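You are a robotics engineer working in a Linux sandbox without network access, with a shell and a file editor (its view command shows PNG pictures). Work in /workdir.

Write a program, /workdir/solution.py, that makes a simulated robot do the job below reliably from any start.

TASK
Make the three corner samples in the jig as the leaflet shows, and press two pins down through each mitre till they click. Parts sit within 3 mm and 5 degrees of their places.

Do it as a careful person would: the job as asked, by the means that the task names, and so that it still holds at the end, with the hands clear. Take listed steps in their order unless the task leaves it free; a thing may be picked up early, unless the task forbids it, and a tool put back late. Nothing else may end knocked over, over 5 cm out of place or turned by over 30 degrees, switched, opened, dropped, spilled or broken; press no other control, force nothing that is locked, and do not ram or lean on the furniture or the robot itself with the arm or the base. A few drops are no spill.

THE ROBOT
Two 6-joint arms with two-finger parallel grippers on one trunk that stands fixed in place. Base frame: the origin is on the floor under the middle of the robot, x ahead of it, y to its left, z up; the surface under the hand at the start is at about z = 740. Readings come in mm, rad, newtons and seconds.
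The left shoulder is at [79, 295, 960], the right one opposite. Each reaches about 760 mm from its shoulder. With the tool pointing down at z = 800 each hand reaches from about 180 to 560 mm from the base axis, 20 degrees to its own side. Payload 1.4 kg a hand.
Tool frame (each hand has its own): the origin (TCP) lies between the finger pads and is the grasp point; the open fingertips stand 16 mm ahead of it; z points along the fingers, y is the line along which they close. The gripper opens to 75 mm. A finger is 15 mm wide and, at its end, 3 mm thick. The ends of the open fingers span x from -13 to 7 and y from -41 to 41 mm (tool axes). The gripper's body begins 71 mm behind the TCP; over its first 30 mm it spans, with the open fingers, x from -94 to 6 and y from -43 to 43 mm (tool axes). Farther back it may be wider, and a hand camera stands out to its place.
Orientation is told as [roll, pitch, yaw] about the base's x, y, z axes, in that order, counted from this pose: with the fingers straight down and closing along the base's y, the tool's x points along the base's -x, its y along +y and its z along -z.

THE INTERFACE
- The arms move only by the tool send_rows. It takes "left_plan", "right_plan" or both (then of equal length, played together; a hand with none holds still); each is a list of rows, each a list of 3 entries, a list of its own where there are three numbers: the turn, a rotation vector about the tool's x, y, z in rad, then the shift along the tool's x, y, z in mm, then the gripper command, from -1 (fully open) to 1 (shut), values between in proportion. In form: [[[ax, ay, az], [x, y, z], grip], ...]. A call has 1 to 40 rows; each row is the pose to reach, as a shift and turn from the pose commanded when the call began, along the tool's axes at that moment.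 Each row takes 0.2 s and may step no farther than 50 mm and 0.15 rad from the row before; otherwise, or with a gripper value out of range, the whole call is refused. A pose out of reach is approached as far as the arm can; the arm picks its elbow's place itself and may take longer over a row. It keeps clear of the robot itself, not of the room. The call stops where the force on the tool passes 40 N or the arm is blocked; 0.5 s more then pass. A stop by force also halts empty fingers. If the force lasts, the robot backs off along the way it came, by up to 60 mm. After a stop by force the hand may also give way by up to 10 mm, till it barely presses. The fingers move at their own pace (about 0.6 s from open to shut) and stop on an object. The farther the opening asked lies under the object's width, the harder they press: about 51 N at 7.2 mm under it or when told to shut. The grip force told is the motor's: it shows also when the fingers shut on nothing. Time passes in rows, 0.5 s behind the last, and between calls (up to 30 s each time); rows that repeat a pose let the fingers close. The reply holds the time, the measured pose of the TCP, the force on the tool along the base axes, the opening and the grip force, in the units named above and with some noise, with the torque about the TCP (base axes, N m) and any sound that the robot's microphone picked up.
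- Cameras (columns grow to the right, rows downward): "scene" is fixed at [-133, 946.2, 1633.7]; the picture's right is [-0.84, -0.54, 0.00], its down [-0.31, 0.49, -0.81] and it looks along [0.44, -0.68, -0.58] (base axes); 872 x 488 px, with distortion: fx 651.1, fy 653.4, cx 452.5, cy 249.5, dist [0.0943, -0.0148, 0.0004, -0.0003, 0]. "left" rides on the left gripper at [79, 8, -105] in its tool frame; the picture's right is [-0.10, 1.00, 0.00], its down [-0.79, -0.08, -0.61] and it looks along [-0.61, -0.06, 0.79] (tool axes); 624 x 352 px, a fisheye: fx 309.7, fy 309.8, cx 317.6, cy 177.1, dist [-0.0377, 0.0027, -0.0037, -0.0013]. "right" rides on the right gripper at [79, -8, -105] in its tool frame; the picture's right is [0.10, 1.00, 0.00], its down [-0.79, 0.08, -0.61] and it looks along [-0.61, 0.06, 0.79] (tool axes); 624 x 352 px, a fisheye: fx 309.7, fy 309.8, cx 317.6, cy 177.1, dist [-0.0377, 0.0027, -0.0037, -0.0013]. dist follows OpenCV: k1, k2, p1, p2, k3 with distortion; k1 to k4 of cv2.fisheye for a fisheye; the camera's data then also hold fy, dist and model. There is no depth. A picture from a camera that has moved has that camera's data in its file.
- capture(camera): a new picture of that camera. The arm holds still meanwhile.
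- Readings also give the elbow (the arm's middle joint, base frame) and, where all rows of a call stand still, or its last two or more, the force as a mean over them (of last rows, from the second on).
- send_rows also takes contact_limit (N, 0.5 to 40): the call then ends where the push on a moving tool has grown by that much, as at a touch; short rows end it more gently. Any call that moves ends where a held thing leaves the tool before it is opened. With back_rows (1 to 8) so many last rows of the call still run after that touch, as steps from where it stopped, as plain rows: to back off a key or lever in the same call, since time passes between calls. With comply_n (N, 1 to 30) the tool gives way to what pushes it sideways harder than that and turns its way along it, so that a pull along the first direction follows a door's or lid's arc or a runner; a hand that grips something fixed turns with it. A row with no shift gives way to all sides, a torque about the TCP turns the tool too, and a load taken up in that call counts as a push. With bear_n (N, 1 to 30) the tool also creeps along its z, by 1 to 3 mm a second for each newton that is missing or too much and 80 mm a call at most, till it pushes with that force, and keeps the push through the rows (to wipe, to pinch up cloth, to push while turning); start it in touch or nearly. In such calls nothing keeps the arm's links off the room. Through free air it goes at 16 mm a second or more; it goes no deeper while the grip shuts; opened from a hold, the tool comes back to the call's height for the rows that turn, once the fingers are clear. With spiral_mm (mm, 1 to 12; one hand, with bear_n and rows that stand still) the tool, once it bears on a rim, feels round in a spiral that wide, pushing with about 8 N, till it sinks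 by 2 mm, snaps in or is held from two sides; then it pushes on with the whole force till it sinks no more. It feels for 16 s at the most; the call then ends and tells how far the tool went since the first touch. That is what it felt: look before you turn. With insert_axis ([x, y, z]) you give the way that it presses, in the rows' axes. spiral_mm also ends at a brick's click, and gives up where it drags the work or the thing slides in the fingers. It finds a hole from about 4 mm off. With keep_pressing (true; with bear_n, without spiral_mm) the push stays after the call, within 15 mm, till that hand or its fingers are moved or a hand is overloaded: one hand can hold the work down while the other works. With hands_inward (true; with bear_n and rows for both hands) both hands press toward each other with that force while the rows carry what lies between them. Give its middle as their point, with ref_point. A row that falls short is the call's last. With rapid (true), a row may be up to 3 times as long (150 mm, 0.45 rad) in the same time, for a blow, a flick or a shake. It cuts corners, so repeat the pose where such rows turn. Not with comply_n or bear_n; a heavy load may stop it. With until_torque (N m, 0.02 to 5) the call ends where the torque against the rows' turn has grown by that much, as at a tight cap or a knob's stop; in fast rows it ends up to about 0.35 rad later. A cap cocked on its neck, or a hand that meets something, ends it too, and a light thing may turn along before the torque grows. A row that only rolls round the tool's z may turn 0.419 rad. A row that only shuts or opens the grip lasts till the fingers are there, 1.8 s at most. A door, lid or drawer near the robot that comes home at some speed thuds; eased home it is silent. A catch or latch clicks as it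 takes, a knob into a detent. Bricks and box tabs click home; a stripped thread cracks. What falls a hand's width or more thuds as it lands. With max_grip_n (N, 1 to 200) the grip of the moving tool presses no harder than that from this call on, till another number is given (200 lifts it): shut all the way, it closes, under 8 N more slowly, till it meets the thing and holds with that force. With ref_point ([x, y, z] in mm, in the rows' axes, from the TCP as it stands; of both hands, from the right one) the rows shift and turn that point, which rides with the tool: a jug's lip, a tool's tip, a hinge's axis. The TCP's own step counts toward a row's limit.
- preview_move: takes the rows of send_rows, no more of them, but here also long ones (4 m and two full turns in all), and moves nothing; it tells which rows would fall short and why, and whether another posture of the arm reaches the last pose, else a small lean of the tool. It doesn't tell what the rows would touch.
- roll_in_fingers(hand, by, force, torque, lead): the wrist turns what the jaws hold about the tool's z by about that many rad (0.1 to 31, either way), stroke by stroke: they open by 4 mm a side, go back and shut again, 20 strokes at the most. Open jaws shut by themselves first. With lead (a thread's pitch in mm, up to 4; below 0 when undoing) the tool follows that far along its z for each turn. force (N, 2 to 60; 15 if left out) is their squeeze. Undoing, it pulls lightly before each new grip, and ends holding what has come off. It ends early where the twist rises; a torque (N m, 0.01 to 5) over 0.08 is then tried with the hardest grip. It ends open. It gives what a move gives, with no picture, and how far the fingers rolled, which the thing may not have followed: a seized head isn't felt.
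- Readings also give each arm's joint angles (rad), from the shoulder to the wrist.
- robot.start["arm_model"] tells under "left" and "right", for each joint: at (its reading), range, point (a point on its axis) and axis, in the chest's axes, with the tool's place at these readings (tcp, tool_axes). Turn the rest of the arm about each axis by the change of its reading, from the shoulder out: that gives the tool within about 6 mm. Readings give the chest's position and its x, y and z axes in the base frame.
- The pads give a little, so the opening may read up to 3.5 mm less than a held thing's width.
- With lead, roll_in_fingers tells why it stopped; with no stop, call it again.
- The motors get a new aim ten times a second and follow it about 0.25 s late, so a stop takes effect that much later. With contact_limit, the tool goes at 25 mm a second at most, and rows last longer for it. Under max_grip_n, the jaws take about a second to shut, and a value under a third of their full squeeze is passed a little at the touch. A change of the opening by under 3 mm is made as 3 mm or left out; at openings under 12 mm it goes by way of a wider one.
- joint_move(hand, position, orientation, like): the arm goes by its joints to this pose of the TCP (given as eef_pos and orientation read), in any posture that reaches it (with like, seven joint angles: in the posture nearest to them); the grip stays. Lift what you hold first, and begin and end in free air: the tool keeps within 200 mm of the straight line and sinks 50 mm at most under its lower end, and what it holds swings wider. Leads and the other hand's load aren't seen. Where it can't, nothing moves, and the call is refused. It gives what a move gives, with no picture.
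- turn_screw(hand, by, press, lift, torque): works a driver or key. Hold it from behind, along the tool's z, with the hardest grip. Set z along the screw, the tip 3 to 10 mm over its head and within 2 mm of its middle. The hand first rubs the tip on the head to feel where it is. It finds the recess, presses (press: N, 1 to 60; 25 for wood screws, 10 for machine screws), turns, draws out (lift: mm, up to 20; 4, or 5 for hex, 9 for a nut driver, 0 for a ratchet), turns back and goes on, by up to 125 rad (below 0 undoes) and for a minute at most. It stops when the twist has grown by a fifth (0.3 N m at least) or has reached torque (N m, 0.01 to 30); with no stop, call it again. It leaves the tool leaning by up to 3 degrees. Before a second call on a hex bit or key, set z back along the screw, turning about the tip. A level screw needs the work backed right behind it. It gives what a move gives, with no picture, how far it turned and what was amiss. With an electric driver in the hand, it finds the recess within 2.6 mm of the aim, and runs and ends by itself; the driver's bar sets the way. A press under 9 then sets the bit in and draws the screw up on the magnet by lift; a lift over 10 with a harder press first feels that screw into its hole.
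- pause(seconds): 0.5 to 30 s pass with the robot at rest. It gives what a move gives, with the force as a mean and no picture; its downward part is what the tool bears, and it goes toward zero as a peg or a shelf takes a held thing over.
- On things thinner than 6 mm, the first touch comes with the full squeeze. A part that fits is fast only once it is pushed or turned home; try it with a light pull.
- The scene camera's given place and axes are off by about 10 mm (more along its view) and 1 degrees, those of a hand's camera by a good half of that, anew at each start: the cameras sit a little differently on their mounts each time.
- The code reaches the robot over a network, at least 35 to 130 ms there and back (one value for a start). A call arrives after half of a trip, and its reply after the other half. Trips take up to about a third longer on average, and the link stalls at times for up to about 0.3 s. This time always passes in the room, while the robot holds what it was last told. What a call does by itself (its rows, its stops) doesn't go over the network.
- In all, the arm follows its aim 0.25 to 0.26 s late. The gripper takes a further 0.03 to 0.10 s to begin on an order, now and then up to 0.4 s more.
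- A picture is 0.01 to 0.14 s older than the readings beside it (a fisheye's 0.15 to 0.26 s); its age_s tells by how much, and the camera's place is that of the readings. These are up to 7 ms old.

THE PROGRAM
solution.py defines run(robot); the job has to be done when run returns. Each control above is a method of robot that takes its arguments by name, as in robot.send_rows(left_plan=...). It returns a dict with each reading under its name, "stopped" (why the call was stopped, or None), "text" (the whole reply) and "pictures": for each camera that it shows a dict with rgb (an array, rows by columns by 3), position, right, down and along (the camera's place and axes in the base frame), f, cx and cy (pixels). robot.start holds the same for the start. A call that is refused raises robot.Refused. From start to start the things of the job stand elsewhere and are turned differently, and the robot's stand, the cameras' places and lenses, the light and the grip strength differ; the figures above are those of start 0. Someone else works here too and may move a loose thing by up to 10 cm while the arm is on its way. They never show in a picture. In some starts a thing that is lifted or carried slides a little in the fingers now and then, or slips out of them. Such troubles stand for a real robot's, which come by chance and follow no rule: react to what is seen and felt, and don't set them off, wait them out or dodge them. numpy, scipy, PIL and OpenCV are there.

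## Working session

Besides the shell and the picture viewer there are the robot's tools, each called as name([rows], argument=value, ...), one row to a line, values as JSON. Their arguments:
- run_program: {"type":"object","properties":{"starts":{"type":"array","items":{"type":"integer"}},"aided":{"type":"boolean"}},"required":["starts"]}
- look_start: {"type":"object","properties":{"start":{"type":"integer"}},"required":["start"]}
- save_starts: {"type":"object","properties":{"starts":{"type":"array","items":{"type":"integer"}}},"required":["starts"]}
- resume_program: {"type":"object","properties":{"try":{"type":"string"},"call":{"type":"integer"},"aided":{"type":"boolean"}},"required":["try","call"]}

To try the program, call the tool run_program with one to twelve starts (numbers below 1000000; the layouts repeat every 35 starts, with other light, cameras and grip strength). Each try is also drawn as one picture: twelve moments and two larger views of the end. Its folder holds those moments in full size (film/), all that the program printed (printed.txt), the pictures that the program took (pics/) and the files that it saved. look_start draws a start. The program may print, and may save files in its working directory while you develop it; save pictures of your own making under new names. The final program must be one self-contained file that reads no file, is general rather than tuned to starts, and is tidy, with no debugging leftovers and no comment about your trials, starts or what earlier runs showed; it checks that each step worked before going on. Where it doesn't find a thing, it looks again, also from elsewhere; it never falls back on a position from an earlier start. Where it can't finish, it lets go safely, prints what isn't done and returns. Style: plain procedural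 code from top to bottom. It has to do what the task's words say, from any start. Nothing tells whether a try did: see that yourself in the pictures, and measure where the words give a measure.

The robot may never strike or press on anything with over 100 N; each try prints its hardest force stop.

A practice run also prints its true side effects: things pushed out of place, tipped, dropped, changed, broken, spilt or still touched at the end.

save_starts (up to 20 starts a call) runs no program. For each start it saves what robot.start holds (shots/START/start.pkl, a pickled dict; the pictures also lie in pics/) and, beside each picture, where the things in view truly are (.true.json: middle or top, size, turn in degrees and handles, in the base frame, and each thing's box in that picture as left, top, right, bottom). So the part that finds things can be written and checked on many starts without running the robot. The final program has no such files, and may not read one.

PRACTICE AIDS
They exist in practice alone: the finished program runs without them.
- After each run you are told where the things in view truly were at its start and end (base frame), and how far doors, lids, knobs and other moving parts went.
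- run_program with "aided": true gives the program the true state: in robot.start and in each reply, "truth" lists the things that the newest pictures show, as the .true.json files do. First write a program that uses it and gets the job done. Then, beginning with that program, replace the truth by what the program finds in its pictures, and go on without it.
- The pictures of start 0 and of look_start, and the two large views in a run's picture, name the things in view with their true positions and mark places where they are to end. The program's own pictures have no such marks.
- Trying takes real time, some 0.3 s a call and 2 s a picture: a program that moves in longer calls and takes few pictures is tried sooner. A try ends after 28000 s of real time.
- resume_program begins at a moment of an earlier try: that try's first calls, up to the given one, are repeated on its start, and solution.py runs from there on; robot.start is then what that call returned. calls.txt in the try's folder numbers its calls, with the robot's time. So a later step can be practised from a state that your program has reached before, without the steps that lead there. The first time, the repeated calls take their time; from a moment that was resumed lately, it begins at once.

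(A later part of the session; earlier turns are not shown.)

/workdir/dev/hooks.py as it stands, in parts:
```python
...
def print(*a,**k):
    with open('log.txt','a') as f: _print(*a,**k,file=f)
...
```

```bash
cd /workdir; ./L 024_start116 | cut -c1-230; ./L 024_start119 | cut -c1-230
```

```text
 found 1 14 missing []
upright red t 67 left n2 c8.2 w18 skew0.0 from [-131.  225.   61.] [ 0. -0. -1.] to [-119.   62.   61.] [ 0.  0. -1.] rest
  leg 15 0.37 148 [-0.2  0.2 -0.  -4.6 -0.7  0.7]
  leg 16 0.38 150 [ 0.   0.1  0.  -3.2 -0.1  5.2]
  gap 17.2 [-0.5  0.2  0.4 -1.9  1.2 -9.5]
  grasp 17 0.38 143 [ 0.4  0.1 -0.2 -4.5 -2.   7.1]
  grasp 18 0.38 146 [-0.  -0.   0.   1.7  0.8  2. ]
  above [-1.1  0.1 -0.6  4.5  2.9 -1.6]
  down -1.5 [-1.   1.5  0.3  0.5  0.4  3.5] [-0.6  0.2  3.3]
  grasp 19 0.33 145 [ 0.1 -0.  -0.1  2.  -1.2  0.6]
  rests 20 0.38 150 [ 0.   0.5 -0.2 -4.6  2.6 -0.5]
upright red t 112 right n1 c5.2 w30 skew0.0 from [-127.   66.   70.] [ 0.43 -0.25 -0.87] to [ 53. -90. 112.] [ 0.5   0.   -0.87] seat0.6
  leg 21 0.52 165 [-0.3 -0.1 -0.1 -4.4 -9.4 49.5]
  leg 22 0.48 156 [-0.4  0.2 -0.  -0.9 -6.6  7.7]
  gap 29.3 [-0.4 -0.9 -0.8  2.4 -7.4  3.7]
  grasp 23 0.41 149 [ -1.6  -0.5   0.8 -10.1  -0.7 -12.4]
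  grasp 24 0.37 139 [-0.1 -0.  -0.  -4.  -1.4 -9.9]
  grasp 25 0.33 138 [ 0.3  0.1 -0.4 -9.6 -7.2 -9.2]
  trial 0 0 [ 0.31 -0.06] [1.6 1.3 4.3] 43.0 1.5:42.7 1.5:42.8 2.5:42.3 2.5:42.6 t:42.5 t:42.4 t:42.2 [ 0.73 -1.73] pic26 true [ 61. -89. 104.] yaw-2 tilt2 jig []
  trial 0 0 [0.35 0.3 ] [0.3 0.8 6.3] 42.3 t:42.2 t:42.2 t:42.7 1.5:42.5 1.5:42.4 2.5:42.7 2.5:42.3 [-0.02  1.  ] pic27 true [ 61. -90. 104.] yaw-3 tilt1 jig []
  trial 1.5 0 [3.53 1.74] [-1.4  0.3  7.2] 45.2 1.5:42.4 1.5:42.3 2.5:42.3 2.5:42.9 t:42.1 t:42.3 t:42.4 [0.09 1.37] pic28 true [ 61. -90. 104.] yaw-3 tilt1 jig []
  trial 1.5 0 [1.86 1.02] [-2.9 -1.2  6. ] 43.2 t:42.5 t:42.1 t:42.2 1.5:42.3 1.5:42.5 2.5:42.4 2.5:42.3 [0.07 1.51] pic29 true [ 62. -90. 104.] yaw-2 tilt2 jig []
  trial -1.5 0 [0.26 0.71] [2.2 0.1 2.1] 42.2 1.5:42.6 1.5:42.8 2.5:42.8 2.5:42.4 t:42.0 t:42.3 t:42.4 [ 1.08 -0.63] pic30 true [ 61. -90. 104.] yaw-3 tilt1 jig []
  trial -1.5 0 [ 1.13 -0.08] [0.  0.1 5.6] 42.4 t:42.1 t:42.9 t:42.4 1.5:42.0 1.5:42.2 2.5:42.5 2.5:42.2 [0.56 0.99] pic31 true [ 62. -90. 104.] yaw-3 tilt2 jig []
  trial 0 1.5 [1.27 0.56] [-1.6 -1.1  5.2] 42.0 1.5:42.1 1.5:42.1 2.5:42.0 2.5:42.0 t:41.7 t:41.9 t:42.1 [ 1.61 -0.8 ] pic32 true [ 62. -89. 104.] yaw-2 tilt2 jig []
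  trial 0 1.5 [3.72 0.64] [0.7 0.  4.4] 44.1 t:43.5 t:42.9 t:42.5 1.5:42.2 1.5:42.0 2.5:41.9 2.5:42.2 [ 2.24 -1.95] pic33 true [ 62. -90. 104.] yaw-3 tilt2 jig []
  trial 2.6 0 [ 2.43 -1.19] [-0.4  0.3  4.6] 41.5 1.5:41.4 1.5:39.7 2.5:39.3 2.5:37.7 [ 2.01 -1.68] 
  trial 2.6 0 [4.24 0.86] [-2.2  0.   5.8] 43.9 t:43.6 t:43.2 t:43.0 1.5:41.6 1.5:41.2 2.5:41.0 2.5:39.8 [ 1.7  -0.25] pic34 true [ 63. -90. 101.] yaw-2 tilt4 jig []
  trial -2.6 0 [-0.47  0.4 ] [1.1 1.  4.8] 44.3 1.5:43.0 1.5:42.0 2.5:41.5 2.5:41.5 t:41.4 t:41.2 t:41.1 [ 2.21 -0.41] pic35 true [ 63. -90. 103.] yaw-2 tilt3 jig []
  trial -2.6 0 [-1.41 -0.01] [-0.3  0.9  7.2] 44.2 t:44.3 t:44.0 t:43.9 1.5:43.4 1.5:42.3 2.5:41.6 2.5:41.9 [2.38 0.45] pic36 true [ 63. -90. 103.] yaw-2 tilt3 jig []
  above [ 0.2 -0.1  0.6 -1.3 -0.1 -3.7] lift 31.0
  down [  2.7  -0.9  41.1  -8.6 -10.5   2. ] [-0.6  0.6  5.5] pic37 true [ 63. -90. 103.] yaw-2 tilt4 jig []
  shake 1.5 [  1.9   0.5  40.8 -10.8 -10.    6.8] [ 0.  -0.3  0.4] pic38 true [ 63. -90. 103.] yaw-2 tilt4 jig []
  shake 1.5 [  2.3  -0.1  39.6 -10.  -10.7  10.5] [-0.5  0.3  1. ] pic39 true [ 63. -89. 101.] yaw-2 tilt4 jig []
  shake 2.5 [  2.3  -0.5  37.1 -14.3  -7.5  13.7] [-3.5 -1.6 -0.2] pic40 true [ 63. -90. 100.] yaw-2 tilt4 jig []
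  deep [  2.6  -1.4  37.5 -10.3 -10.   11.1] [ 1.3 -0.3  0.6]
  open pic41 true [ 60. -90.  62.] yaw0 tilt0 jig []
  off pic42 true [ 60. -90.  62.] yaw0 tilt0 jig []
  sits 43 [0.46 0.21 0.22 0.18 0.17] [ 0.  -0.2 -0.2 -6.6  4.6  1.8]
upright grey t 452 left n1 c5.6 w30 skew0.0 from [147. 401.  69.] [ 0.61 -0.2  -0.77] to [ 56.  35. 111.] [ 0.64  0.   -0.77] seat0.6
  leg 44 0.34 95 [-0.9 -0.   0.1  0.8  3.4 -8.5]
  leg 45 0.28 89 [-1.9  1.1  0.2 -0.9  2.4 66.9]
 found 1 49 missing []
upright grey t 499 left n1 c5.7 w30 skew0.0 from [147. 401.  69.] [ 0.61 -0.21 -0.77] to [ 56.  35. 111.] [ 0.64  0.   -0.77] seat0.6
  leg 50 0.33 94 [-0.6  0.1  0.1 -0.1  3.4 -3.8]
  leg 51 0.23 82 [ 0.1 -0.1  0.  -0.9 -1.8 16.5]
 found 1 55 missing []
upright grey t 542 left n1 c5.7 w30 skew0.0 from [147. 401.  69.] [ 0.61 -0.21 -0.77] to [ 56.  35. 111.] [ 0.64  0.   -0.77] seat0.6
  leg 56 0.31 93 [-0.4 -0.1  0.   0.   1.2 -5.3]
  leg 57 0.20 82 [ 0.2 -0.   0.  -0.7  0.1 32.1]
upright black t 554 left n1 c5.8 w18 skew0.0 from [-65. 366.  48.] [-0.09  0.64 -0.77] to [ 60. 169.  80.] [ 0.   -0.64 -0.77] seat0.0
  leg 58 0.48 73 [ 0.2 -0.2 -0.   2.6  0.5  7.1]
  leg 59 0.50 55 [-0.  -0.1  0.1 -0.1  2.4 -2.5]
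  gap 17.2 [ 2.  -0.5  1.9 -5.6 -1.2  3.1]
  grasp 60 0.54 54 [-0.1 -0.1  0.6  0.6  3.2 -0.9]
  grasp 61 0.58 50 [ 0.1  0.  -0.1  0.7 -0.   0.8]
  grasp 62 0.63 53 [-0.1  0.  -0.  -0.1 -1.1  1.5]
  above [ -0.8   1.7  -1.7 -13.8   1.3   2.7] lift 20.0
  down [ 0.6  0.7 42.5 -8.  -7.7 -0.6] [-0.5  0.   0.7] pic63 true [ 61. 161. 104.] yaw0 tilt0 jig []
  shake 1.5 [-1.3 -0.  28.   2.7 10.  -2.6] [ 0.8 -0.4 -0.3] pic64 true [ 59. 160.  89.] yaw0 tilt1 jig []
  deep [-0.   1.7 14.5  0.4  5.1  4.8] [ 0.5  0.2 -0.5]
  open pic65 true [ 59. 160.  62.] yaw0 tilt0 jig []
  off pic66 true [ 59. 160.  62.] yaw0 tilt0 jig []
  sits 67 [0.67 0.61 0.16 0.09 0.46] [-0.2  0.1  0.8 -5.3 -0.  -4.2]
lying red t 596 right n1 c6.4 w18 skew0.0 from [-122.  -55.   36.] [ 0. -0. -1.] to [  55. -136.  121.] [ 0.19 -0.   -0.98] seat2.3
  leg 68 0.51 99 [-0.2 -0.2  0.1 -2.6 -0.9 -4.9]
  leg 69 0.49 98 [-0.2  0.1 -0.   1.1  9.5 -1.3]
  gap 17.2 [-0.2 -0.6 -1.5 -1.  -1.1 -0.5]
  grasp 70 0.50 70 [-0.1  0.  -0.8 -2.9  2.7  0.7]
  slid? 0.36 0.36
  grasp 71 0.36 78 [ 0.2 -0.1 -0.5  2.3  2.9 -0.8]
  grasp 72 0.44 70 [ 0.  -0.1 -0.2  3.6  6.  -0.8]
  above [-0.1  0.3  2.  -4.3  4.1  3.1] lift 4.4
  down [  -1.4    1.6    6.2   -0.2 -191.1    3.2] [1.6 0.6 2.7] pic73 true [  59. -124.  103.] yaw0 tilt11 jig []
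  shake 1.5 [  -1.3    1.2    6.2   -0.7 -187.5    1.6] [-4.   0.   1.6] pic74 true [  59. -123.  103.] yaw0 tilt11 jig []
  shake 1.5 [  -1.4    1.5    6.5    2.7 -187.8    2.4] [-2.3 -0.6  3. ] pic75 true [  59. -123.  103.] yaw0 tilt11 jig []
  shake 2.5 [  -1.3    0.5    7.     1.4 -189.     2.7] [-0.2  0.3  1.5] pic76 true [  59. -124.  103.] yaw0 tilt11 jig []
  shake 2.5 [  -1.9    4.     6.2    8.  -185.6    6.8] [-3.8 -1.2  0.3] pic77 true [  59. -122.  103.] yaw0 tilt11 jig []
  open pic78 true [  58. -123.  103.] yaw0 tilt13 jig []
  nudge [ -15.32 -130.73  103.55] [ -10.15 -130.97  108.17] 0.0 pic79 true [  59. -123.  103.] yaw0 tilt6 jig []
  nudge [ -15.32 -130.73  103.55] [  -8.78 -130.11  109.43] 0.0 pic80 true [  60. -125.   97.] yaw0 tilt1 jig []
  off pic81 true [  60. -125.   97.] yaw0 tilt0 jig []
  sits 82 [0.44 0.43 0.15 0.07 0.4 ] [ 0.2  0.4  0.5 -2.3  0.7 -0.5]
lying grey t 652 right n1 c7.4 w18 skew0.0 from [-123. -231.   35.] [ 0.03  0.34 -0.94] to [ 55. -24. 123.] [ 0.18  0.34 -0.92] seat2.7
  leg 83 0.58 67 [-0.3 -0.3  0.   1.7  4.4 -2.1]
  leg 84 0.56 66 [-0.2  0.1  0.1  1.  10.2 -1. ]
  gap 17.2 [-1.3  0.6 -0.8  1.1 -1.1 -2.5]
  grasp 85 0.74 47 [ 0.7 -0.  -0.4 -1.4 24.7  0. ]
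  slid? 0.63 0.64
  grasp 86 0.63 44 [ -1.6   0.6   1.8 -10.5 -30.6   1.4]
  grasp 87 0.70 41 [ 0.2 -0.  -0.1 -1.4 -2.1 -0.8]
  above [-0.3  0.1  0.3 -1.2  5.8 -6.7] lift 6.4
  down [  -0.2    1.5    5.5    1.5 -197.3   -0.9] [2.3 0.  1.4] pic88 true [ 58.   3. 103.] yaw0 tilt12 jig []
  shake 1.5 [  -0.1    0.4    6.     1.6 -196.6   -2.3] [ 2.4 -0.2  3.4] pic89 true [ 58.   3. 103.] yaw0 tilt11 jig []
  shake 1.5 [  -1.     0.6    5.3   -3.3 -194.5   -2.3] [1.2 0.5 0.6] pic90 true [ 58.   1. 103.] yaw0 tilt11 jig []
  open pic91 true [ 58.   1. 103.] yaw0 tilt12 jig []
  nudge [-16.02 -16.46 104.73] [ -9.64 -16.04 109.17] 0.0 pic92 true [60.  0. 97.] yaw0 tilt0 jig []
  nudge [-16.02 -16.46 104.73] [ -8.94 -15.19 110.78] 0.0 pic93 true [60.  0. 97.] yaw0 tilt2 jig []
  off pic94 true [60.  0. 97.] yaw0 tilt0 jig []
  sits 95 [0.78 0.69 0.08 0.16 0.65] [ 0.3  0.1  1.4  3.8 11.   0.8]
lying black t 688 right n2 c13.7 w18 skew0.0 from [ 160. -369.   32.] [ 0.44 -0.62 -0.65] to [-123.  173.   32.] [ 0.31  0.7  -0.64] rest
  leg 96 0.38 69 [ 0.2  0.1  0.1 -4.4 -4.  -8.8]
  leg 97 0.32 48 [-0.2 -0.2  0.   3.4 -1.8 -2.3]
  gap 16.9 [-1.5  0.9 -0.8 -0.1 -4.1 -8.5]
  slid? 0.34 0.37
  grasp 98 0.34 37 [-0.8 -0.  -2.6 -2.   0.7  1.4]
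  grasp 99 0.45 47 [-0.2  0.1 -0.2 -6.3 -0.9  5.3]
  above [ 1.7  0.9 -0.7 -9.   9.7  3.3]
  down -1.5 [ 2.   2.   0.3  3.7 -2.7 -0.7] [ 0.1 -0.8  2.2]
  grasp 100 0.39 48 [ 0.1 -0.   0.1 -1.1 -0.   3.8]
  rests 101 0.48 59 [ 0.2  0.7 -0.8 -2.9 -3.7  4.5]
lying black t 726 left n1 c6.3 w18 skew0.0 from [-108.  205.   35.] [-0.14 -0.31 -0.94] to [ 57. 149. 119.] [ 0.13 -0.34 -0.93] seat1.7
  leg 102 0.72 54 [-0.4  0.1 -0.   0.1 -0.4 -0.3]
  leg 103 0.78 56 [ 0.  -0.  -0.1 -1.4  0.3 -0.5]
  gap 17.2 [-0.4  0.6  0.9  7.3  2.  -0.6]
  grasp 104 0.79 37 [-0.2 -0.1 -0.3 -0.1 -5.5 -2.2]
  slid? 0.59 0.56
  grasp 105 0.59 35 [ -0.1  -0.1   0.3  -2.  -11.5   3.5]
  slid? 0.45 0.51
  grasp 106 0.45 37 [-0.3  0.   0.4  2.4  0.4 -5.1]
  above [ 0.4  0.2  1.   7.7  5.  -0.7] lift 2.8
  down [   1.2    0.3    8.8   -7.6 -144.9    0. ] [1.6 0.7 2.1] pic107 true [ 61. 125. 107.] yaw0 tilt9 jig []
  shake 1.5 [  -1.3    2.5    4.9    6.4 -130.4    3.6] [-2.3  0.9  0.5] pic108 true [ 58. 128. 103.] yaw0 tilt8 jig []
  shake 1.5 [  -0.8    4.3    4.3    8.7 -133.2    6.7] [-3.7  0.3  0.3] pic109 true [ 58. 128. 103.] yaw0 tilt8 jig []
  shake 2.5 [   0.1    5.2    5.1    6.3 -134.3   10.2] [ 2.6 -0.8  1.8] pic110 true [ 58. 128. 103.] yaw0 tilt8 jig []
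  shake 2.5 [  -0.7    3.4    4.5    2.7 -131.3    6.9] [-3.5  0.   1.1] pic111 true [ 58. 127. 103.] yaw0 tilt8 jig []
  open pic112 true [ 58. 127. 103.] yaw0 tilt14 jig []
  nudge [-14.8  147.13 106.48] [-10.21 145.8  110.54] 0.0 pic113 true [ 60. 125.  97.] yaw0 tilt1 jig []
  nudge [-14.8  147.13 106.48] [ -8.51 145.91 111.47] 0.0 pic114 true [ 60. 125.  97.] yaw0 tilt2 jig []
  off pic115 true [ 60. 125.  97.] yaw0 tilt0 jig []
  sits 116 [0.75 0.5  0.32 0.21 0.71] [ 0.1  0.   0.2  2.9  0.5 -5.2]
 found 1 14 missing []
upright red t 65 left n2 c8.9 w18 skew0.0 from [ -3. 327.  61.] [ 0.27  0.21 -0.94] to [-125.  123.   61.] [ 0.3  -0.17 -0.94] rest
  leg 15 0.60 134 [ 0.2  0.7 -0.1  5.  -7.  28. ]
  leg 16 0.55 63 [ 0.2  0.1  0.   2.8  1.7 -5.8]
  gap 17.0 [ 0.8 -0.4  0.3  6.7  1.4  0.6]
  grasp 17 0.40 85 [-0.  -0.   1.   3.6 24.4 -2.9]
  grasp 18 0.51 88 [-0.5  0.   0.7 -2.   5.9 -0.4]
  above [-1.  -0.5 -0.8  0.8 11.6 -2.3]
  down -1.5 [-2.6  0.5 -1.4 -0.4  3.7 -0.4] [-0.1 -0.5  3.1]
  grasp 19 0.49 82 [ -0.5   0.   -0.5  -0.7 -21.1   0.4]
  rests 20 0.68 97 [ 0.8 -0.3 -0.4  4.2  2.   6.1]
upright red t 110 right n1 c5.7 w30 skew0.0 from [-124.  115.   67.] [ 0.38  0.67 -0.64] to [ 54. -90. 110.] [ 0.77  0.   -0.64] seat0.6
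  leg 21 0.43 138 [-2.2  1.2 -0.1  8.9 -2.2 37.6]
  leg 22 0.45 119 [-0.2 -0.3 -0.1  0.2 -1.3 48.8]
  gap 29.8 [ 0.2 -0.9  0.4 -5.7 -0.4 -2.8]
  grasp 23 0.41 116 [ 0.5 -0.1 -0.1 -4.9 -4.1  1. ]
  grasp 24 0.37 116 [-0.2 -0.1  0.1 -5.2  5.8 -2.7]
  grasp 25 0.36 109 [ 0.1  0.  -0.1 -4.9  5.7 -1.7]
  trial 0 0 [0.75 0.5 ] [-1.5 -0.5  4.2] 42.6 1.5:41.4 1.5:41.5 2.5:41.8 2.5:41.5 t:41.9 t:41.9 t:41.8 [0.79 0.02] pic26 true [ 60. -89. 104.] yaw-4 tilt1 jig []
  trial 0 0 [1.09 0.79] [-0.9  0.5  5.5] 42.7 t:42.4 t:42.5 t:42.6 1.5:41.7 1.5:42.2 2.5:41.9 2.5:41.7 [0.54 1.33] pic27 true [ 60. -89. 104.] yaw-4 tilt1 jig []
  trial 1.5 0 [2.1  2.43] [-1.3 -0.5  6.1] 43.1 1.5:41.9 1.5:42.1 2.5:42.4 2.5:42.0 t:42.2 t:42.5 t:42.5 [ 2.63 -0.49] pic28 true [ 61. -89. 104.] yaw-3 tilt1 jig [([61.0, 0.0, 49.0], 0)]
  trial 1.5 0 [ 3.08 -0.87] [-0.1  0.2  4.5] 42.2 t:41.7 t:42.2 t:42.2 1.5:41.6 1.5:41.5 2.5:41.7 2.5:41.8 [ 3.43 -1.02] pic29 true [ 62. -89. 104.] yaw-2 tilt2 jig [([61.0, 0.0, 49.0], 0)]
  trial -1.5 0 [2.32 1.57] [-0.2 -0.4  0.2] 42.5 1.5:42.2 1.5:41.5 2.5:41.8 2.5:42.1 t:41.9 t:41.8 t:42.1 [3.18 0.6 ] pic30 true [ 62. -90. 104.] yaw-2 tilt2 jig [([61.0, 0.0, 49.0], 0)]
  trial -1.5 0 [2.67 1.34] [-1.3 -0.9  1.8] 42.5 t:41.8 t:42.1 t:42.3 1.5:41.8 1.5:41.3 2.5:41.1 2.5:41.1 [ 3.6  -0.28] pic31 true [ 62. -89. 104.] yaw-2 tilt2 jig [([61.0, 0.0, 49.0], 0)]
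  trial 0 1.5 [3.64 0.02] [1.  0.6 1.5] 42.9 1.5:41.6 1.5:41.2 2.5:41.0 2.5:41.0 t:40.4 t:40.0 t:40.0 [ 4.24 -0.88] pic32 true [ 63. -89. 102.] yaw-2 tilt3 jig [([61.0, 0.0, 49.0], 0)]
  trial 0 1.5 [3.06 0.2 ] [0.3 1.  1.9] 42.5 t:42.1 t:41.7 t:41.6 1.5:41.5 1.5:41.1 2.5:38.8 [ 4.48 -0.54] 
  trial 2.6 0 [3.59 0.51] [0.5 1.5 2.3] 40.8 1.5:39.3 1.5:35.8 [ 3.8  -0.31] 
  trial 2.6 0 [4.05 0.05] [-0.3 -0.3  3.3] 41.3 t:41.3 t:42.4 t:41.1 1.5:40.9 1.5:39.3 2.5:38.4 [ 4.41 -0.69] 
  trial -2.6 0 [0.45 2.95] [0.2 0.3 1.6] 43.6 1.5:42.4 1.5:41.7 2.5:40.6 2.5:38.2 [ 3.15 -0.05] 
  trial -2.6 0 [1.31 2.23] [0.  0.1 1.5] 43.1 t:43.1 t:42.3 t:42.8 1.5:39.5 1.5:37.7 [ 3.61 -0.92] 
  above [-0.  -0.5  1.9 -4.5  2.6  6.6] lift 31.0
  down [  3.2  -0.7  41.7   2.9 -20.   -8.8] [1.3 0.3 1.6] pic33 true [ 62. -90. 103.] yaw-2 tilt3 jig []
  shake 1.5 [  2.9   0.   39.5  -0.6 -17.1  -2.8] [1.2 0.5 3.3] pic34 true [ 62. -90. 101.] yaw-2 tilt3 jig []
  shake 1.5 [  3.3  -1.1  37.7  -5.5 -11.3  -1.1] [-2.9 -3.   2.9] pic35 true [ 63. -90. 100.] yaw-2 tilt3 jig []
  deep [  2.9   0.1  37.6  -6.3 -10.7   1.7] [-1.8 -0.4  4. ]
  open pic36 true [ 60. -90.  62.] yaw0 tilt0 jig []
  off pic37 true [ 60. -90.  62.] yaw0 tilt0 jig []
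  sits 38 [0.41 0.21 0.2  0.18 0.18] [-0.  -0.7 -0.3  2.8  0.4  2.2]
upright grey t 469 left n2 c10.6 w18 skew0.0 from [145. 397.  66.] [ 0.66  0.56 -0.5 ] to [-127.  180.   66.] [ 0.87 -0.   -0.5 ] rest
  leg 39 0.45 69 [ -0.9  -0.9  -0.1  -0.5  -1.  -13.3]
  leg 40 0.43 69 [ 0.6  0.4 -0.2  0.9  2.5 -2.7]
  gap 17.0 [ -0.9   0.8   1.3 -10.4   4.9  -4.2]
  grasp 41 0.43 63 [ 1.   0.   0.7 -1.   0.2 -3.4]
  grasp 42 0.56 80 [ 0.1  0.  -0.2 -0.2 -5.3 -0.2]
  above [-2.   0.4 -1.2  3.4  7.9  0.9]
  down -1.5 [-0.2 -1.7 -0.1 -1.5  1.  -4.5] [-1.1  0.9  1.8]
  grasp 43 0.58 84 [ 0.1  0.  -0.  -1.9  8.8 -0.2]
  rests 44 0.65 92 [  0.1   0.   -0.3   0.8 -10.5  -3.1]
upright grey t 510 left n1 c5.6 w30 skew0.0 from [-120.  183.   69.] [-0.   -0.64 -0.77] to [ 56.  35. 111.] [ 0.64  0.   -0.77] seat0.6
  leg 45 0.48 98 [-0.1 -0.1 -0.1 -2.4  1.1 18.2]
  leg 46 0.42 87 [-0.1 -0.2 -0.  -0.3  0.9 12.7]
  gap 29.0 [-0.3 -0.7  0.5  7.3  2.8 -3. ]
  grasp 47 0.41 72 [-0.8 -0.1 -0.1 -8.5 44.1 -1.6]
  grasp 48 0.44 45 [ 0.  -0.1 -0.5 -8.  -1.4  1. ]
  grasp 49 0.38 57 [ 0.1 -0.1  0.  -2.1  0.  -1.6]
  above [-0.4  0.  -0.2 -2.9  0.3  1.6] lift 31.0
  down [-1.   1.7 42.7  3.4  2.4 -0.5] [-1.6 -0.7  6.3] pic50 true [ 59.  36. 104.] yaw-1 tilt2 jig []
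  shake 1.5 [-2.2  0.9 33.3  3.2  8.6 -0.8] [-0.1  0.6 -0.9] pic51 true [59. 36. 94.] yaw-1 tilt2 jig []
  deep [-2.   0.3 30.1  1.3  7.6 -2.7] [-1.   0.3 -0.6]
  open pic52 true [60. 35. 62.] yaw-1 tilt0 jig []
  off pic53 true [60. 35. 62.] yaw-1 tilt0 jig []
  sits 54 [0.34 0.29 0.18 0.17 0.14] [-0.1 -0.2  0.  -1.4 -0.6 -0.2]
upright black t 545 left n1 c5.4 w30 skew0.0 from [-52. 272.  70.] [-0.02  0.5  -0.87] to [ 53. 160. 112.] [ 0.5   0.   -0.87] seat0.6
  leg 55 0.51 113 [-0.2 -0.9 -0.1 12.  -2.4 61. ]
  leg 56 0.50 112 [-0.  -0.2  0.1  6.9  2.3 14.2]
  gap 29.2 [  0.4  -0.5   0.1 -12.6  -1.6  -5. ]
  grasp 57 0.48 102 [  0.1  -0.4   0.1 -14.2  -9.1  -8.2]
  grasp 58 0.55 104 [-0.   0.   0.  -4.7  0.7 -9.7]
  slid? 0.46 0.48
  grasp 59 0.46 101 [ 0.3  0.1 -0.5 -2.  -2.8 -7.4]
  above [  1.   -0.1   2.3  -7.1 -10.   -5.5] lift 31.0
  down [  3.4   0.3  45.1  -2.8 -19.7   2.4] [-1.8  0.9  2.2] pic60 true [ 66. 161. 107.] yaw-3 tilt1 jig []
  shake 1.5 [-0.9 -0.7 42.7 -5.5 -2.7 -1.7] [-4.1  0.4  2.4] pic61 true [ 61. 160. 104.] yaw-3 tilt2 jig []
  shake 1.5 [-0.7  0.9 42.3 -2.6 -1.6  1.3] [-4.4  1.2 -0.8] pic62 true [ 61. 160. 104.] yaw-3 tilt2 jig []
  shake 2.5 [-0.7  0.5 42.2 -5.5 -1.7  1.6] [-4.5  0.   0.5] pic63 true [ 61. 160. 104.] yaw-3 tilt2 jig []
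  shake 2.5 [-0.7  0.4 43.1 -6.9 -6.9  4.4] [ 1.4 -1.3  4.5] pic64 true [ 61. 160. 104.] yaw-3 tilt1 jig []
  deep [-1.1  0.1 42.2 -5.7 -8.7  3.3] [ 0.2 -0.7  6.8]
  open pic65 true [ 60. 160.  62.] yaw0 tilt0 jig []
  off pic66 true [ 60. 160.  62.] yaw0 tilt0 jig []
  sits 67 [0.5  0.3  0.23 0.22 0.23] [-0.2 -0.3 -0.2 -9.1 -1.1  0.7]
lying red t 594 right n1 c9.3 w18 skew0.0 from [ -71. -212.   35.] [-0.    0.34 -0.94] to [  51. -139.  124.] [ 0.32  0.34 -0.88] seat4.6
  leg 68 0.61 108 [ 0.3  0.1 -0.   3.2 -0.9 -1.7]
  leg 69 0.62 108 [-0.  -0.1  0.   2.8 -0.3  0.8]
  gap 17.0 [ -0.7   2.    0.8 -19.2  -0.5  -4.4]
  grasp 70 0.59 71 [ 0.4  0.1 -0.3  0.6  4.4 -0.1]
  slid? 0.34 0.33
  grasp 71 0.34 74 [ 0.4 -0.1 -0.4 -1.  10.1  1.1]
  grasp 72 0.35 77 [ -0.6   0.2   1.   -0.4 -27.7   4. ]
  above [-0.1  0.5 -1.2 -0.4  0.7  3.8] lift 8.1
  down [  -1.8    0.2    7.1   -4.7 -348.1   -0.6] [ 2.5  0.4 -0.4] pic73 true [  57. -124.  104.] yaw0 tilt20 jig []
  shake 1.5 [  -1.4    0.2    7.    -5.9 -347.1   -5.1] [ 2.  -0.3  5.2] pic74 true [  58. -125.  103.] yaw0 tilt20 jig []
  shake 1.5 [  -2.2   -0.5    5.6   -9.3 -338.5   -5.7] [-3.7  0.1  0.4] pic75 true [  58. -125.  103.] yaw0 tilt20 jig []
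  open pic76 true [  58. -125.  101.] yaw0 tilt34 jig []
  nudge [ -16.06 -133.36  105.31] [ -10.   -132.2   110.95] 0.0 pic77 true [  61. -125.  105.] yaw0 tilt21 jig []
  nudge [ -16.06 -133.36  105.31] [  -6.96 -132.11  113.08] 0.0 pic78 true [  63. -125.  106.] yaw0 tilt16 jig []
  off pic79 true [  59. -125.  101.] yaw0 tilt38 jig []
  sits 80 [0.17 0.2  0.19 0.01 0.18] [-0.4 -0.1 -4.1  1.1 -2.3 -1.2]
lying grey t 639 right n2 c11.7 w18 skew0.0 from [ -47. -386.   28.] [-0.01 -0.17 -0.98] to [-124. -172.   28.] [-0.08  0.15 -0.98] rest
  leg 81 0.51 131 [ 0.2  0.2  0.  -0.7 -3.3 -3.2]
  leg 82 0.40 86 [ 0.  -0.1  0.  -0.9 -1.3 -0. ]
  gap 17.0 [  0.5   0.8   0.5  -2.   -5.7 -12.5]
  slid? 0.32 0.32
  grasp 83 0.32 70 [ 0.   0.1  0.3 -0.1 -2.6  2.9]
  grasp 84 0.49 74 [-0.1  0.   0.   0.4  0.5  1.7]
  above [-0.3 -0.9  0.4 -6.8  9.8 -0.3]
  down -1.5 [-0.1  0.7  0.6 -0.9  5.4 -0.3] [ 0.4 -0.8  3.8]
  slid? 0.28 0.28
  grasp 85 0.28 74 [ 0.1 -0.1  0.   1.1  4.4 -0.5]
  rests 86 0.26 145 [ 0.3 -0.3  0.4 -5.7  3.7  1.7]
 found 1 90 missing []
lying grey t 705 left n1 c8.6 w18 skew0.0 from [-137. -146.   34.] [ 0.3  -0.57 -0.77] to [ 53.  37. 120.] [ 0.22 -0.64 -0.73] seat3.6
  leg 91 0.52 113 [-0.1  0.1 -0.3 -3.1  1.  -0.1]
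  leg 92 0.43 86 [ 0.3  0.6  0.1 -2.2  5.9 14.2]
  gap 17.0 [ -0.3  -1.2  -0.2 -10.3 -13.2   3.7]
  grasp 93 0.50 58 [ 0.1  0.1  0.2 -0.8 -0.2 -1.5]
  grasp 94 0.60 53 [-0.1  0.   0.2  0.9  1.7 -2. ]
  slid? 0.48 0.46
  grasp 95 0.48 53 [ 0.2  0.1 -0.2 -2.4  0.7  0.1]
  above [ 0.1 -0.2  0.5  5.3  0.6  4.3] lift 5.7
  down [  -1.9   -0.2    6.5   -5.8 -304.     1.8] [2.  0.6 2.9] pic96 true [ 58.   0. 103.] yaw0 tilt18 jig []
  shake 1.5 [  -2.1    1.5    5.9   -6.4 -305.1    4.7] [-1.8  0.4  0.4] pic97 true [ 58.   0. 103.] yaw0 tilt18 jig []
  shake 1.5 [  -1.9    1.2    6.5   -8.8 -312.8    2.8] [ 1.6 -0.1  3.1] pic98 true [ 58.   0. 103.] yaw0 tilt18 jig []
  open pic99 true [ 58.   0. 101.] yaw0 tilt36 jig []
  nudge [-16.98  27.28 103.57] [ -9.61  25.94 110.81] 0.0 pic100 true [ 61.   0. 105.] yaw-4 tilt22 jig []
  nudge [-16.98  27.28 103.57] [ -7.9   26.06 111.41] 0.0 pic101 true [ 62.   0. 105.] yaw-5 tilt19 jig []
  off pic102 true [ 58.   0. 101.] yaw0 tilt36 jig []
  sits 103 [0.45 0.07 0.03 0.02 0.24] [-0.6 -0.  -3.3  2.  -4.8 -5.6]
lying black t 760 left n1 c8.0 w18 skew0.0 from [-115.   14.   36.] [ 0.1   0.15 -0.98] to [ 52. 127. 124.] [ 0.29 -0.17 -0.94] seat4.0
  leg 104 0.01 65 [ 0.  -0.1  0.   0.   0.  -1.1]
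 found 1 108 missing []
lying black t 818 left n2 c14.4 w30 skew0.0 from [-130.   67.   20.] [ 0.23  0.44 -0.87] to [-131.  180.   66.] [ 0.87 -0.   -0.5 ] rest
  leg 109 0.80 98 [-0.1  0.  -0.1 -1.6  5.7  1.8]
  leg 110 0.76 101 [-0.   0.  -0.   1.   3.8 -0.2]
  gap 29.2 [ -0.1  -0.7  -0.6   8.7 -10.1  -3.9]
  grasp 111 0.79 77 [-0.2 -0.1  0.3  2.5 -8.6  0.1]
  grasp 112 0.70 59 [-0.1 -0.   0.5 -0.6 -3.3  1.1]
  above [-1.9  0.1 -1.2  0.4  6.7 -1. ]
  down -1.5 [-0.2  1.3 -0.1 -2.1 -1.8  1.2] [-0.2  0.5  1.5]
  grasp 113 0.71 63 [-0.  -0.   0.1 -1.8  6.4  0.3]
  rests 114 0.68 60 [-0.2 -0.8 -0.3  1.5  1.6  2.8]
lying black t 855 left n1 c9.1 w18 skew0.0 from [-120.  199.   87.] [ 0.   -0.77 -0.64] to [ 53. 162. 120.] [ 0.22 -0.64 -0.73] seat3.6
  leg 115 0.51 114 [-1.   0.1 -0.1 -5.3 -1.3  6. ]
  leg 116 0.49 94 [-0.1  0.2 -0.   0.3  2.9 -0.6]
  gap 17.0 [ 1.   0.2  0.7  3.3  0.2 -6.7]
  grasp 117 0.59 62 [ 0.9  0.2 -0.1 -5.4 -1.4  1.5]
  grasp 118 0.54 48 [-0.4 -0.1  0.7  2.2 -0.7 -3.2]
  slid? 0.36 0.30
  grasp 119 0.36 49 [ 0.2  0.2 -0.3 -2.9 -0.3  0.7]
  above [-1.2 -0.3 -4.4 -0.7 13.4 -1.3] lift 5.7
  down [  -1.4    1.4    6.1   -2.5 -297.5    0.9] [2.2 0.3 1.1] pic120 true [ 58. 125. 103.] yaw0 tilt18 jig []
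  shake 1.5 [  -1.6    0.5    6.4   -2.  -299.2    1.1] [-2.2  0.3  0. ] pic121 true [ 58. 126. 103.] yaw0 tilt18 jig []
  shake 1.5 [  -0.8    5.1    6.1   -1.5 -303.1    8.9] [-3.  -1.6  0.9] pic122 true [ 58. 126. 103.] yaw0 tilt18 jig []
  open pic123 true [ 59. 125. 101.] yaw0 tilt38 jig []
  nudge [-17.69 154.8  103.12] [-10.04 154.74 110.95] 0.0 pic124 true [ 61. 125. 104.] yaw-4 tilt24 jig []
  nudge [-17.69 154.8  103.12] [ -7.78 154.14 112.16] 0.0 pic125 true [ 62. 125. 105.] yaw-5 tilt20 jig []
  off pic126 true [ 59. 125. 101.] yaw0 tilt37 jig []
  sits 127 [0.34 0.27 0.07 0.02 0.19] [-0.1  0.  -1.9  7.4 -0.5 -3.4]
```

```bash
mkdir -p /workdir/tmp; cd /workdir; which gcc cc g++ clang; python -c "import numba" 2>&1 | tail -1; cat > dev/sim2d.py <<'E'
import numpy as np
LEG=[np.array([(9,15),(-8.1,15),(-8.9,14.2),(-8.9,-5),(-6.4,-8.8),(9,-8.8)],float),np.array([(1.5,-8.8),(-6.4,-8.8),(-2,-14.8),(1.5,-14.8)],float)]
LV=np.array([(9,15),(-8.1,15),(-8.9,14.2),(-8.9,-5),(-6.4,-8.8),(9,-8.8),(-2,-14.8),(1.5,-14.8)],float)
COM=np.array([0.05,1.8])
W=[np.array([(-9.43,70),(-9.43,96.4),(-11.53,98.7),(-17.4,98.7),(-17.4,70)],float),np.array([(9.43,70),(17.4,70),(17.4,98.7),(11.53,98.7),(9.43,96.4)],float),
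   np.array([(1.95,70),(17,70),(17,87.5),(1.95,87.5)],float),np.array([(-17,60),(17,60),(17,81.5),(-17,81.5)],float)]
WV=np.array([(-9.43,96.4),(-11.53,98.7),(-17.4,98.7),(9.43,96.4),(11.53,98.7),(17.4,98.7),(1.95,87.5)])
cx=lambda P:P[...,0]+1j*P[...,1]
def planes(P):
    p=cx(P); e=np.roll(p,-1)-p; n=-1j*e/abs(e)
    if ((p.mean()-p)*n.conj()).real.max()>0: n=-n
    return n,(p*n.conj()).real
def inside(pl,p):
    n,d=pl; s=(p[...,None]*n.conj()).real-d; k=s.argmax(-1); return -np.take_along_axis(s,k[...,None],-1)[...,0],n[k]
LP=[planes(P-COM) for P in LEG]; WP=[planes(P) for P in W]; lv=cx(LV-COM); wv=cx(WV)
FING=np.array([(0,0),(2.8,0),(7.6,27),(0.3,27)],float); FP={s:planes(FING*[s,1]) for s in (1,-1)}
def sim(x,z,th,mu,hand,T=0.6,muf=1.0,dt=1.5e-4):
    """hand(t)->(centre complex of fingertips, tilt, gap); th>0: top toward -x"""
    r=np.exp(1j*th); c=x+1j*z+r*cx(COM); v=0*c; w=0*th; I=(18**2+27**2)/12; g=9810; k=g/0.02; b=500.
    for i in range(int(T/dt)):
        r=np.exp(1j*th); F=-1j*g+0*c; M=0*th
        def add(p,d,n,m,vo=0):
            nonlocal F,M
            if d.max()<=0: return
            a=p-c[:,None]; u=v[:,None]+1j*w[:,None]*a-vo; un=(u*n.conj()).real; ut=(u*(1j*n).conj()).real
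            N=np.where(d>0,np.maximum(k*d-b*un*np.minimum(d/0.01,1),0),0); f=n*N-1j*n*np.clip(ut*1200,-m*N,m*N)
            F=F+f.sum(1); M=M+(a.conj()*f).imag.sum(1)
        p=c[:,None]+r[:,None]*lv
        for pl in WP: d,n=inside(pl,p); add(p,d,n,mu[:,None])
        for pl in LP: d,n=inside(pl,(wv-c[:,None])/r[:,None]); add(wv+0*c[:,None],d,-n*r[:,None],mu[:,None])
        h,t,gap=hand(i*dt); h2,t2,gap2=hand(i*dt+1e-3); rt=np.exp(1j*t)[:,None]
        for s in (1,-1):
            o=h[:,None]+s*rt*gap[:,None]/2; vo=(h2[:,None]+s*rt*gap2[:,None]/2-o)/1e-3
            d,n=inside(FP[s],(p-o)/rt); add(p,d,n*rt,muf,vo)
            q=o+rt*np.array([0,2.8*s]); d,n=inside(LP[0],(q-c[:,None])/r[:,None]); add(q,d,-n*r[:,None],muf,vo)
        v=v+F*dt; w=w+M/I*dt; c=c+v*dt; th=th+w*dt
        out=c.imag<85; v[out]=0; w[out]=0
    c=c-np.exp(1j*th)*cx(COM); return c.real,c.imag,th
def touch(x,th):
    z=np.full(len(x),125.); r=np.exp(1j*th)
    for step in (2,0.5,0.1,0.02):
        for _ in range(20):
            c=x+1j*(z-step)+r*cx(COM); p=c[:,None]+r[:,None]*lv
            d=np.max([inside(pl,p)[0].max(1) for pl in WP]+[inside(pl,(wv-c[:,None])/r[:,None])[0].max(1) for pl in LP],0)
            z=np.where(d<0,z-step,z)
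    return z
E
cat > t50.py <<'E'
import sys; sys.path.insert(0,'dev'); from sim2d import *; import time
X=np.arange(-10,1.1,1.); TH=np.radians([8,12,16,20,24]); MU=[0.3,0.6,0.9]; OP=[4,9]
G=np.stack(np.meshgrid(OP,MU,TH,X,indexing='ij'),-1).reshape(-1,4); op,mu,th,x=G.T; z=touch(x,th)
print(z.reshape(-1,len(X))[:5].round(1))
h0=x+1j*z+np.exp(1j*th)*5j
def hand(t): return h0+1j*np.exp(1j*th)*np.maximum(t-0.45,0)*100, th, 17.92+np.minimum(t*100,op)
t=time.time(); a,b,c=sim(x,z,th.copy(),mu,hand,0.75); print(time.time()-t)
print(' '*22,X.astype(int))
for g,B,C in zip(G[::len(X)],b.reshape(-1,len(X)),np.degrees(c).reshape(-1,len(X))):
    print('open %d mu %.1f tilt %2d '%(g[0],g[1],round(np.degrees(g[2]))),' '.join('  .' if u<97.3 and abs(v)<4 else '%3d'%v for u,v in zip(B,C)))
E
python t50.py
```

```text
ModuleNotFoundError: No module named 'numba'
[[112.  111.  109.9 108.9 107.9 106.8 105.7 104.5 103.4 102.  104.6 105.7]
 [111.2 110.3 109.5 108.6 107.6 106.6 105.6 104.5 103.4 103.4 104.5 105.5]
 [110.6 109.9 109.1 108.2 107.4 106.5 105.6 104.5 102.8 103.1 104.2 104.8]
 [110.2 109.5 108.8 108.  107.3 106.5 105.5 104.4 102.  102.7 103.8 104.2]
 [109.8 109.2 108.5 107.9 107.3 106.4 105.3 103.8 101.8 102.3 103.2 103.7]]
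12.733994960784912
                       [-10  -9  -8  -7  -6  -5  -4  -3  -2  -1   0   1]
open 4 mu 0.3 tilt  8   39  39  39  39  39  39  17  14  11  12  10   .
open 4 mu 0.3 tilt 12   39  39  39  39  39  39  17  15  13  16  12  39
open 4 mu 0.3 tilt 16   39  39  39  39  39  39  22  15  17  17  15  39
open 4 mu 0.3 tilt 20   39  39  39  39  39  39  39  21  20  39  17  39
open 4 mu 0.3 tilt 24   39  39  39  39  39  39  39  39  39  39  39  39
open 4 mu 0.6 tilt  8   30  29  21  28  39  17  17  11   .  12  10  11
open 4 mu 0.6 tilt 12    .  29  29  21  29  22  17  13  10  16  13  39
open 4 mu 0.6 tilt 16    .   .  29  23  20  27  17  15  17  19  21  39
open 4 mu 0.6 tilt 20    .   .  27  27  21  29  23  15  20  30  22  39
open 4 mu 0.6 tilt 24    .   .   .  22  23  30  20  29  29  33  39  39
open 4 mu 0.9 tilt  8  -24 -24 -26 -21 -18 -14 -11   .   .  12  11  33
open 4 mu 0.9 tilt 12  -24 -24 -25 -30 -19 -17 -14  -9   9  16  29  39
open 4 mu 0.9 tilt 16  -24 -24 -27 -22 -18 -17 -11  13  16  19  31  39
open 4 mu 0.9 tilt 20  -23 -24 -23 -21 -19 -14  16  15  20  31  35  39
open 4 mu 0.9 tilt 24  -22 -27 -22 -19 -17  -8  18  21  29  34  39  39
open 9 mu 0.3 tilt  8   39  39  39  39  23  17  16  14  11  12  13   .
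open 9 mu 0.3 tilt 12   39  39  39  39  39  17  16  15  13  16  14  39
open 9 mu 0.3 tilt 16   39  39  39  39  39  22  22  15  17  17  16  39
open 9 mu 0.3 tilt 20   39  39  39  39  39  39  39  21  20  39  19  39
open 9 mu 0.3 tilt 24   39  39  39  39  39  39  39  39  39  39  39  39
open 9 mu 0.6 tilt  8   37  21  16  16  15  12  10   .   .  12  15  14
open 9 mu 0.6 tilt 12   30  38  21  17  16  13  12  10  10  16  19  39
open 9 mu 0.6 tilt 16   28   .  22  17  16  13  10  11  17  20  23  39
open 9 mu 0.6 tilt 20   29   .  35  20  17  14  14  15  20  30  31  39
open 9 mu 0.6 tilt 24   27  22  23  20  17  17  19  29  29  33  39  39
open 9 mu 0.9 tilt  8  -17 -14 -11 -11   8   .   .   .   .  12  17  33
open 9 mu 0.9 tilt 12  -19 -19 -20 -19 -17 -11 -10   .   .  19  29  39
open 9 mu 0.9 tilt 16  -24 -24 -26 -20 -18 -15 -10   .  16  22  33  39
open 9 mu 0.9 tilt 20  -24 -24 -26 -19 -17 -13   7   .  20  31  37  39
open 9 mu 0.9 tilt 24  -24 -27 -21 -18 -17 -10  12  21  29  34  39  39which: no gcc in (/usr/local/sbin:/usr/local/bin:/usr/sbin:/usr/bin:/sbin:/bin)
which: no cc in (/usr/local/sbin:/usr/local/bin:/usr/sbin:/usr/bin:/sbin:/bin)
which: no g++ in (/usr/local/sbin:/usr/local/bin:/usr/sbin:/usr/bin:/sbin:/bin)
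which: no clang in (/usr/local/sbin:/usr/local/bin:/usr/sbin:/usr/bin:/sbin:/bin)
```

```bash
cd /workdir; cat > t51.py <<'E'
import sys; sys.path.insert(0,'dev'); from sim2d import *; import time
X=np.arange(-8,0.1,1.); TH=np.radians([12,17,21,25]); MU=[0.4,0.6,0.9]
ST=[(9,-8,110),(9,-8,106),(9,-6.5,112),(6,-8,108),(14,-8,108),(9,-9.5,108)]
G=np.stack(np.meshgrid(range(len(ST)),MU,TH,X,indexing='ij'),-1).reshape(-1,4); st,mu,th,x=G.T; z=touch(x,th)
op,xn,zn=np.array(ST)[st.astype(int)].T; r=np.exp(1j*th)
h0=x+1j*z+r*5j; h1=xn+1j*zn+r*(17.92+op)/2
def hand(t): return h0+(h1-h0)*np.clip((t-0.35)/0.4,0,1)+1j*r*np.maximum(t-0.95,0)*100, th, 17.92+np.minimum(t*100,op)
t=time.time(); a,b,c=sim(x,z,th.copy(),mu,hand,1.3); print(time.time()-t)
R=np.array(['  .' if u<97.3 and abs(v)<4 else '%3d'%v for u,v in zip(b,np.degrees(c))]).reshape(len(ST),len(MU),len(TH),len(X))
for s,A in zip(ST,R):
    print(s); print(' '*2,' | '.join([' '.join('%3d'%v for v in X)]*3))
    for k,t in enumerate(TH): print('%2d'%round(np.degrees(t)),' | '.join(' '.join(A[m,k]) for m in range(len(MU))))
E
python t51.py
```

```text
29.815881967544556
(9, -8, 110)
    -8  -7  -6  -5  -4  -3  -2  -1   0 |  -8  -7  -6  -5  -4  -3  -2  -1   0 |  -8  -7  -6  -5  -4  -3  -2  -1   0
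12  39  39   .   .   .   .   .   .   . |  39   .   .   .   .   .   .   .   . |   .   .   .   .   .   .   .   .  35
17  39  39   .   .   .   .   .   .   . |  39   .   .   .   .   .   .  38  37 |  -6   .  -6  -4   .   .   .  36  38
21  39  39  39  39  39   .   .   .  39 |  39  37   .   .   .   .  39  38  39 | -12 -16 -12   .   .   .  35  38  38
25  39  39  39  39  39  39   .  39  39 |   .   .   .  39   .  39  38  39  39 | -17 -15  -8   .   .  33  38  38  39
(9, -8, 106)
    -8  -7  -6  -5  -4  -3  -2  -1   0 |  -8  -7  -6  -5  -4  -3  -2  -1   0 |  -8  -7  -6  -5  -4  -3  -2  -1   0
12  39  39   .   .   .   .   .   .   . |  38   .   .   .   .   .   .   .  38 |   .   .   .   .   .   .   .  37  38
17  39  39  39   .   .   .   .   .   . |  39   .   .   .   .   .   .  39  39 |   .   .   .   .   .   .   .  39  39
21  39  39  39  39  39  39   .  39  39 |  39  39   .   .   .   .  39  39  39 |   .   . -10   .   .   .  38  39  39
25  39  39  39  39  39  39  39  39  39 |   .   .   .  39   .  39  39  39  39 | -16 -15  -7   .   .  38  38  39  39
(9, -6.5, 112)
    -8  -7  -6  -5  -4  -3  -2  -1   0 |  -8  -7  -6  -5  -4  -3  -2  -1   0 |  -8  -7  -6  -5  -4  -3  -2  -1   0
12  39  39   .   .   .   .   .   .   . |   .   .   .   .   .   .   .   .   . |   .   .   .   .   .   .   .   .  36
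17  39  39   .   .   .   .   .   .   . |  39   .   .   .   .   .   .   .  39 | -13   .  -8  -4   .   .   .  34  37
21  39  39  39  39  39   .   .   .   . |  39   .   .   .   .   .   .  38  38 | -17 -16 -12   .   .   .   .  37  38
25  39  39  39   .  39  39   .  39  39 |   .   .   .   .   .  38  38  38  39 | -16 -15  -8   .   .  18  37  38  39
(6, -8, 108)
    -8  -7  -6  -5  -4  -3  -2  -1   0 |  -8  -7  -6  -5  -4  -3  -2  -1   0 |  -8  -7  -6  -5  -4  -3  -2  -1   0
12  39  39   .   .   .   .   .   .   . |  39  39  38   .   .   .   .   .   . |   .   .   .   .   .   .   .  35  35
17   .  39  39   .   .   .   .   .   . |   .  39   .   .   .   .   .  38  38 |   .   .   .   .   .   .   .  38  38
21  39  39  39  39  39   .   .  39  39 |  39  39  39  39   .   .  39  39  39 |   .  -8 -12   .   .   .  35  39  39
25  39  39  39  39  39  39  39  39  39 |   .   .  39  39   .  39  39  39  39 | -17 -15  -5   .   .  36  39  39  39
(14, -8, 108)
    -8  -7  -6  -5  -4  -3  -2  -1   0 |  -8  -7  -6  -5  -4  -3  -2  -1   0 |  -8  -7  -6  -5  -4  -3  -2  -1   0
12  39  39   .   .   .   .   .   .   . |   .   .   .   .   .   .   .   .  39 |   .   .   .   .   .   .   .  34  39
17   .  39   .   .   .   .   .   .   . |   .   .   .   .   .   .   .  38  39 |   .   .   .   .   .   .   .  38  39
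21  39  39  39  39  39   .   .  39  39 |   .   .   .   .   .   .  38  39  39 | -14 -13   .   .   .   .  36  39  39
25  39  39  39  39  39  39  39  39  39 |   .   .   .  39   .  39  39  39  39 | -15 -13   .   .   .  37  39  39  39
(9, -9.5, 108)
    -8  -7  -6  -5  -4  -3  -2  -1   0 |  -8  -7  -6  -5  -4  -3  -2  -1   0 |  -8  -7  -6  -5  -4  -3  -2  -1   0
12  39  39  10  10  10  10  10  10  10 |  39  10  10  10  10  10  10  10  23 |   .   .   .   .   .   .   .  22  34
17  39  39   .   9   9   9   9   .   9 |  39   9   9   9   9   9   9  39  39 |   .   .   .  -6   .   .   9  36  39
21  39  39  39  39  39   8   8   .  39 |  39  39   9   9   9   9  39  38  39 |  -6 -10 -11   .   .   9  33  38  39
25  39  39  39  39  39  39  10  39  39 |   .   9   9  39   9  39  39  39  39 | -17 -15  -7   .   9  33  38  39  39
```

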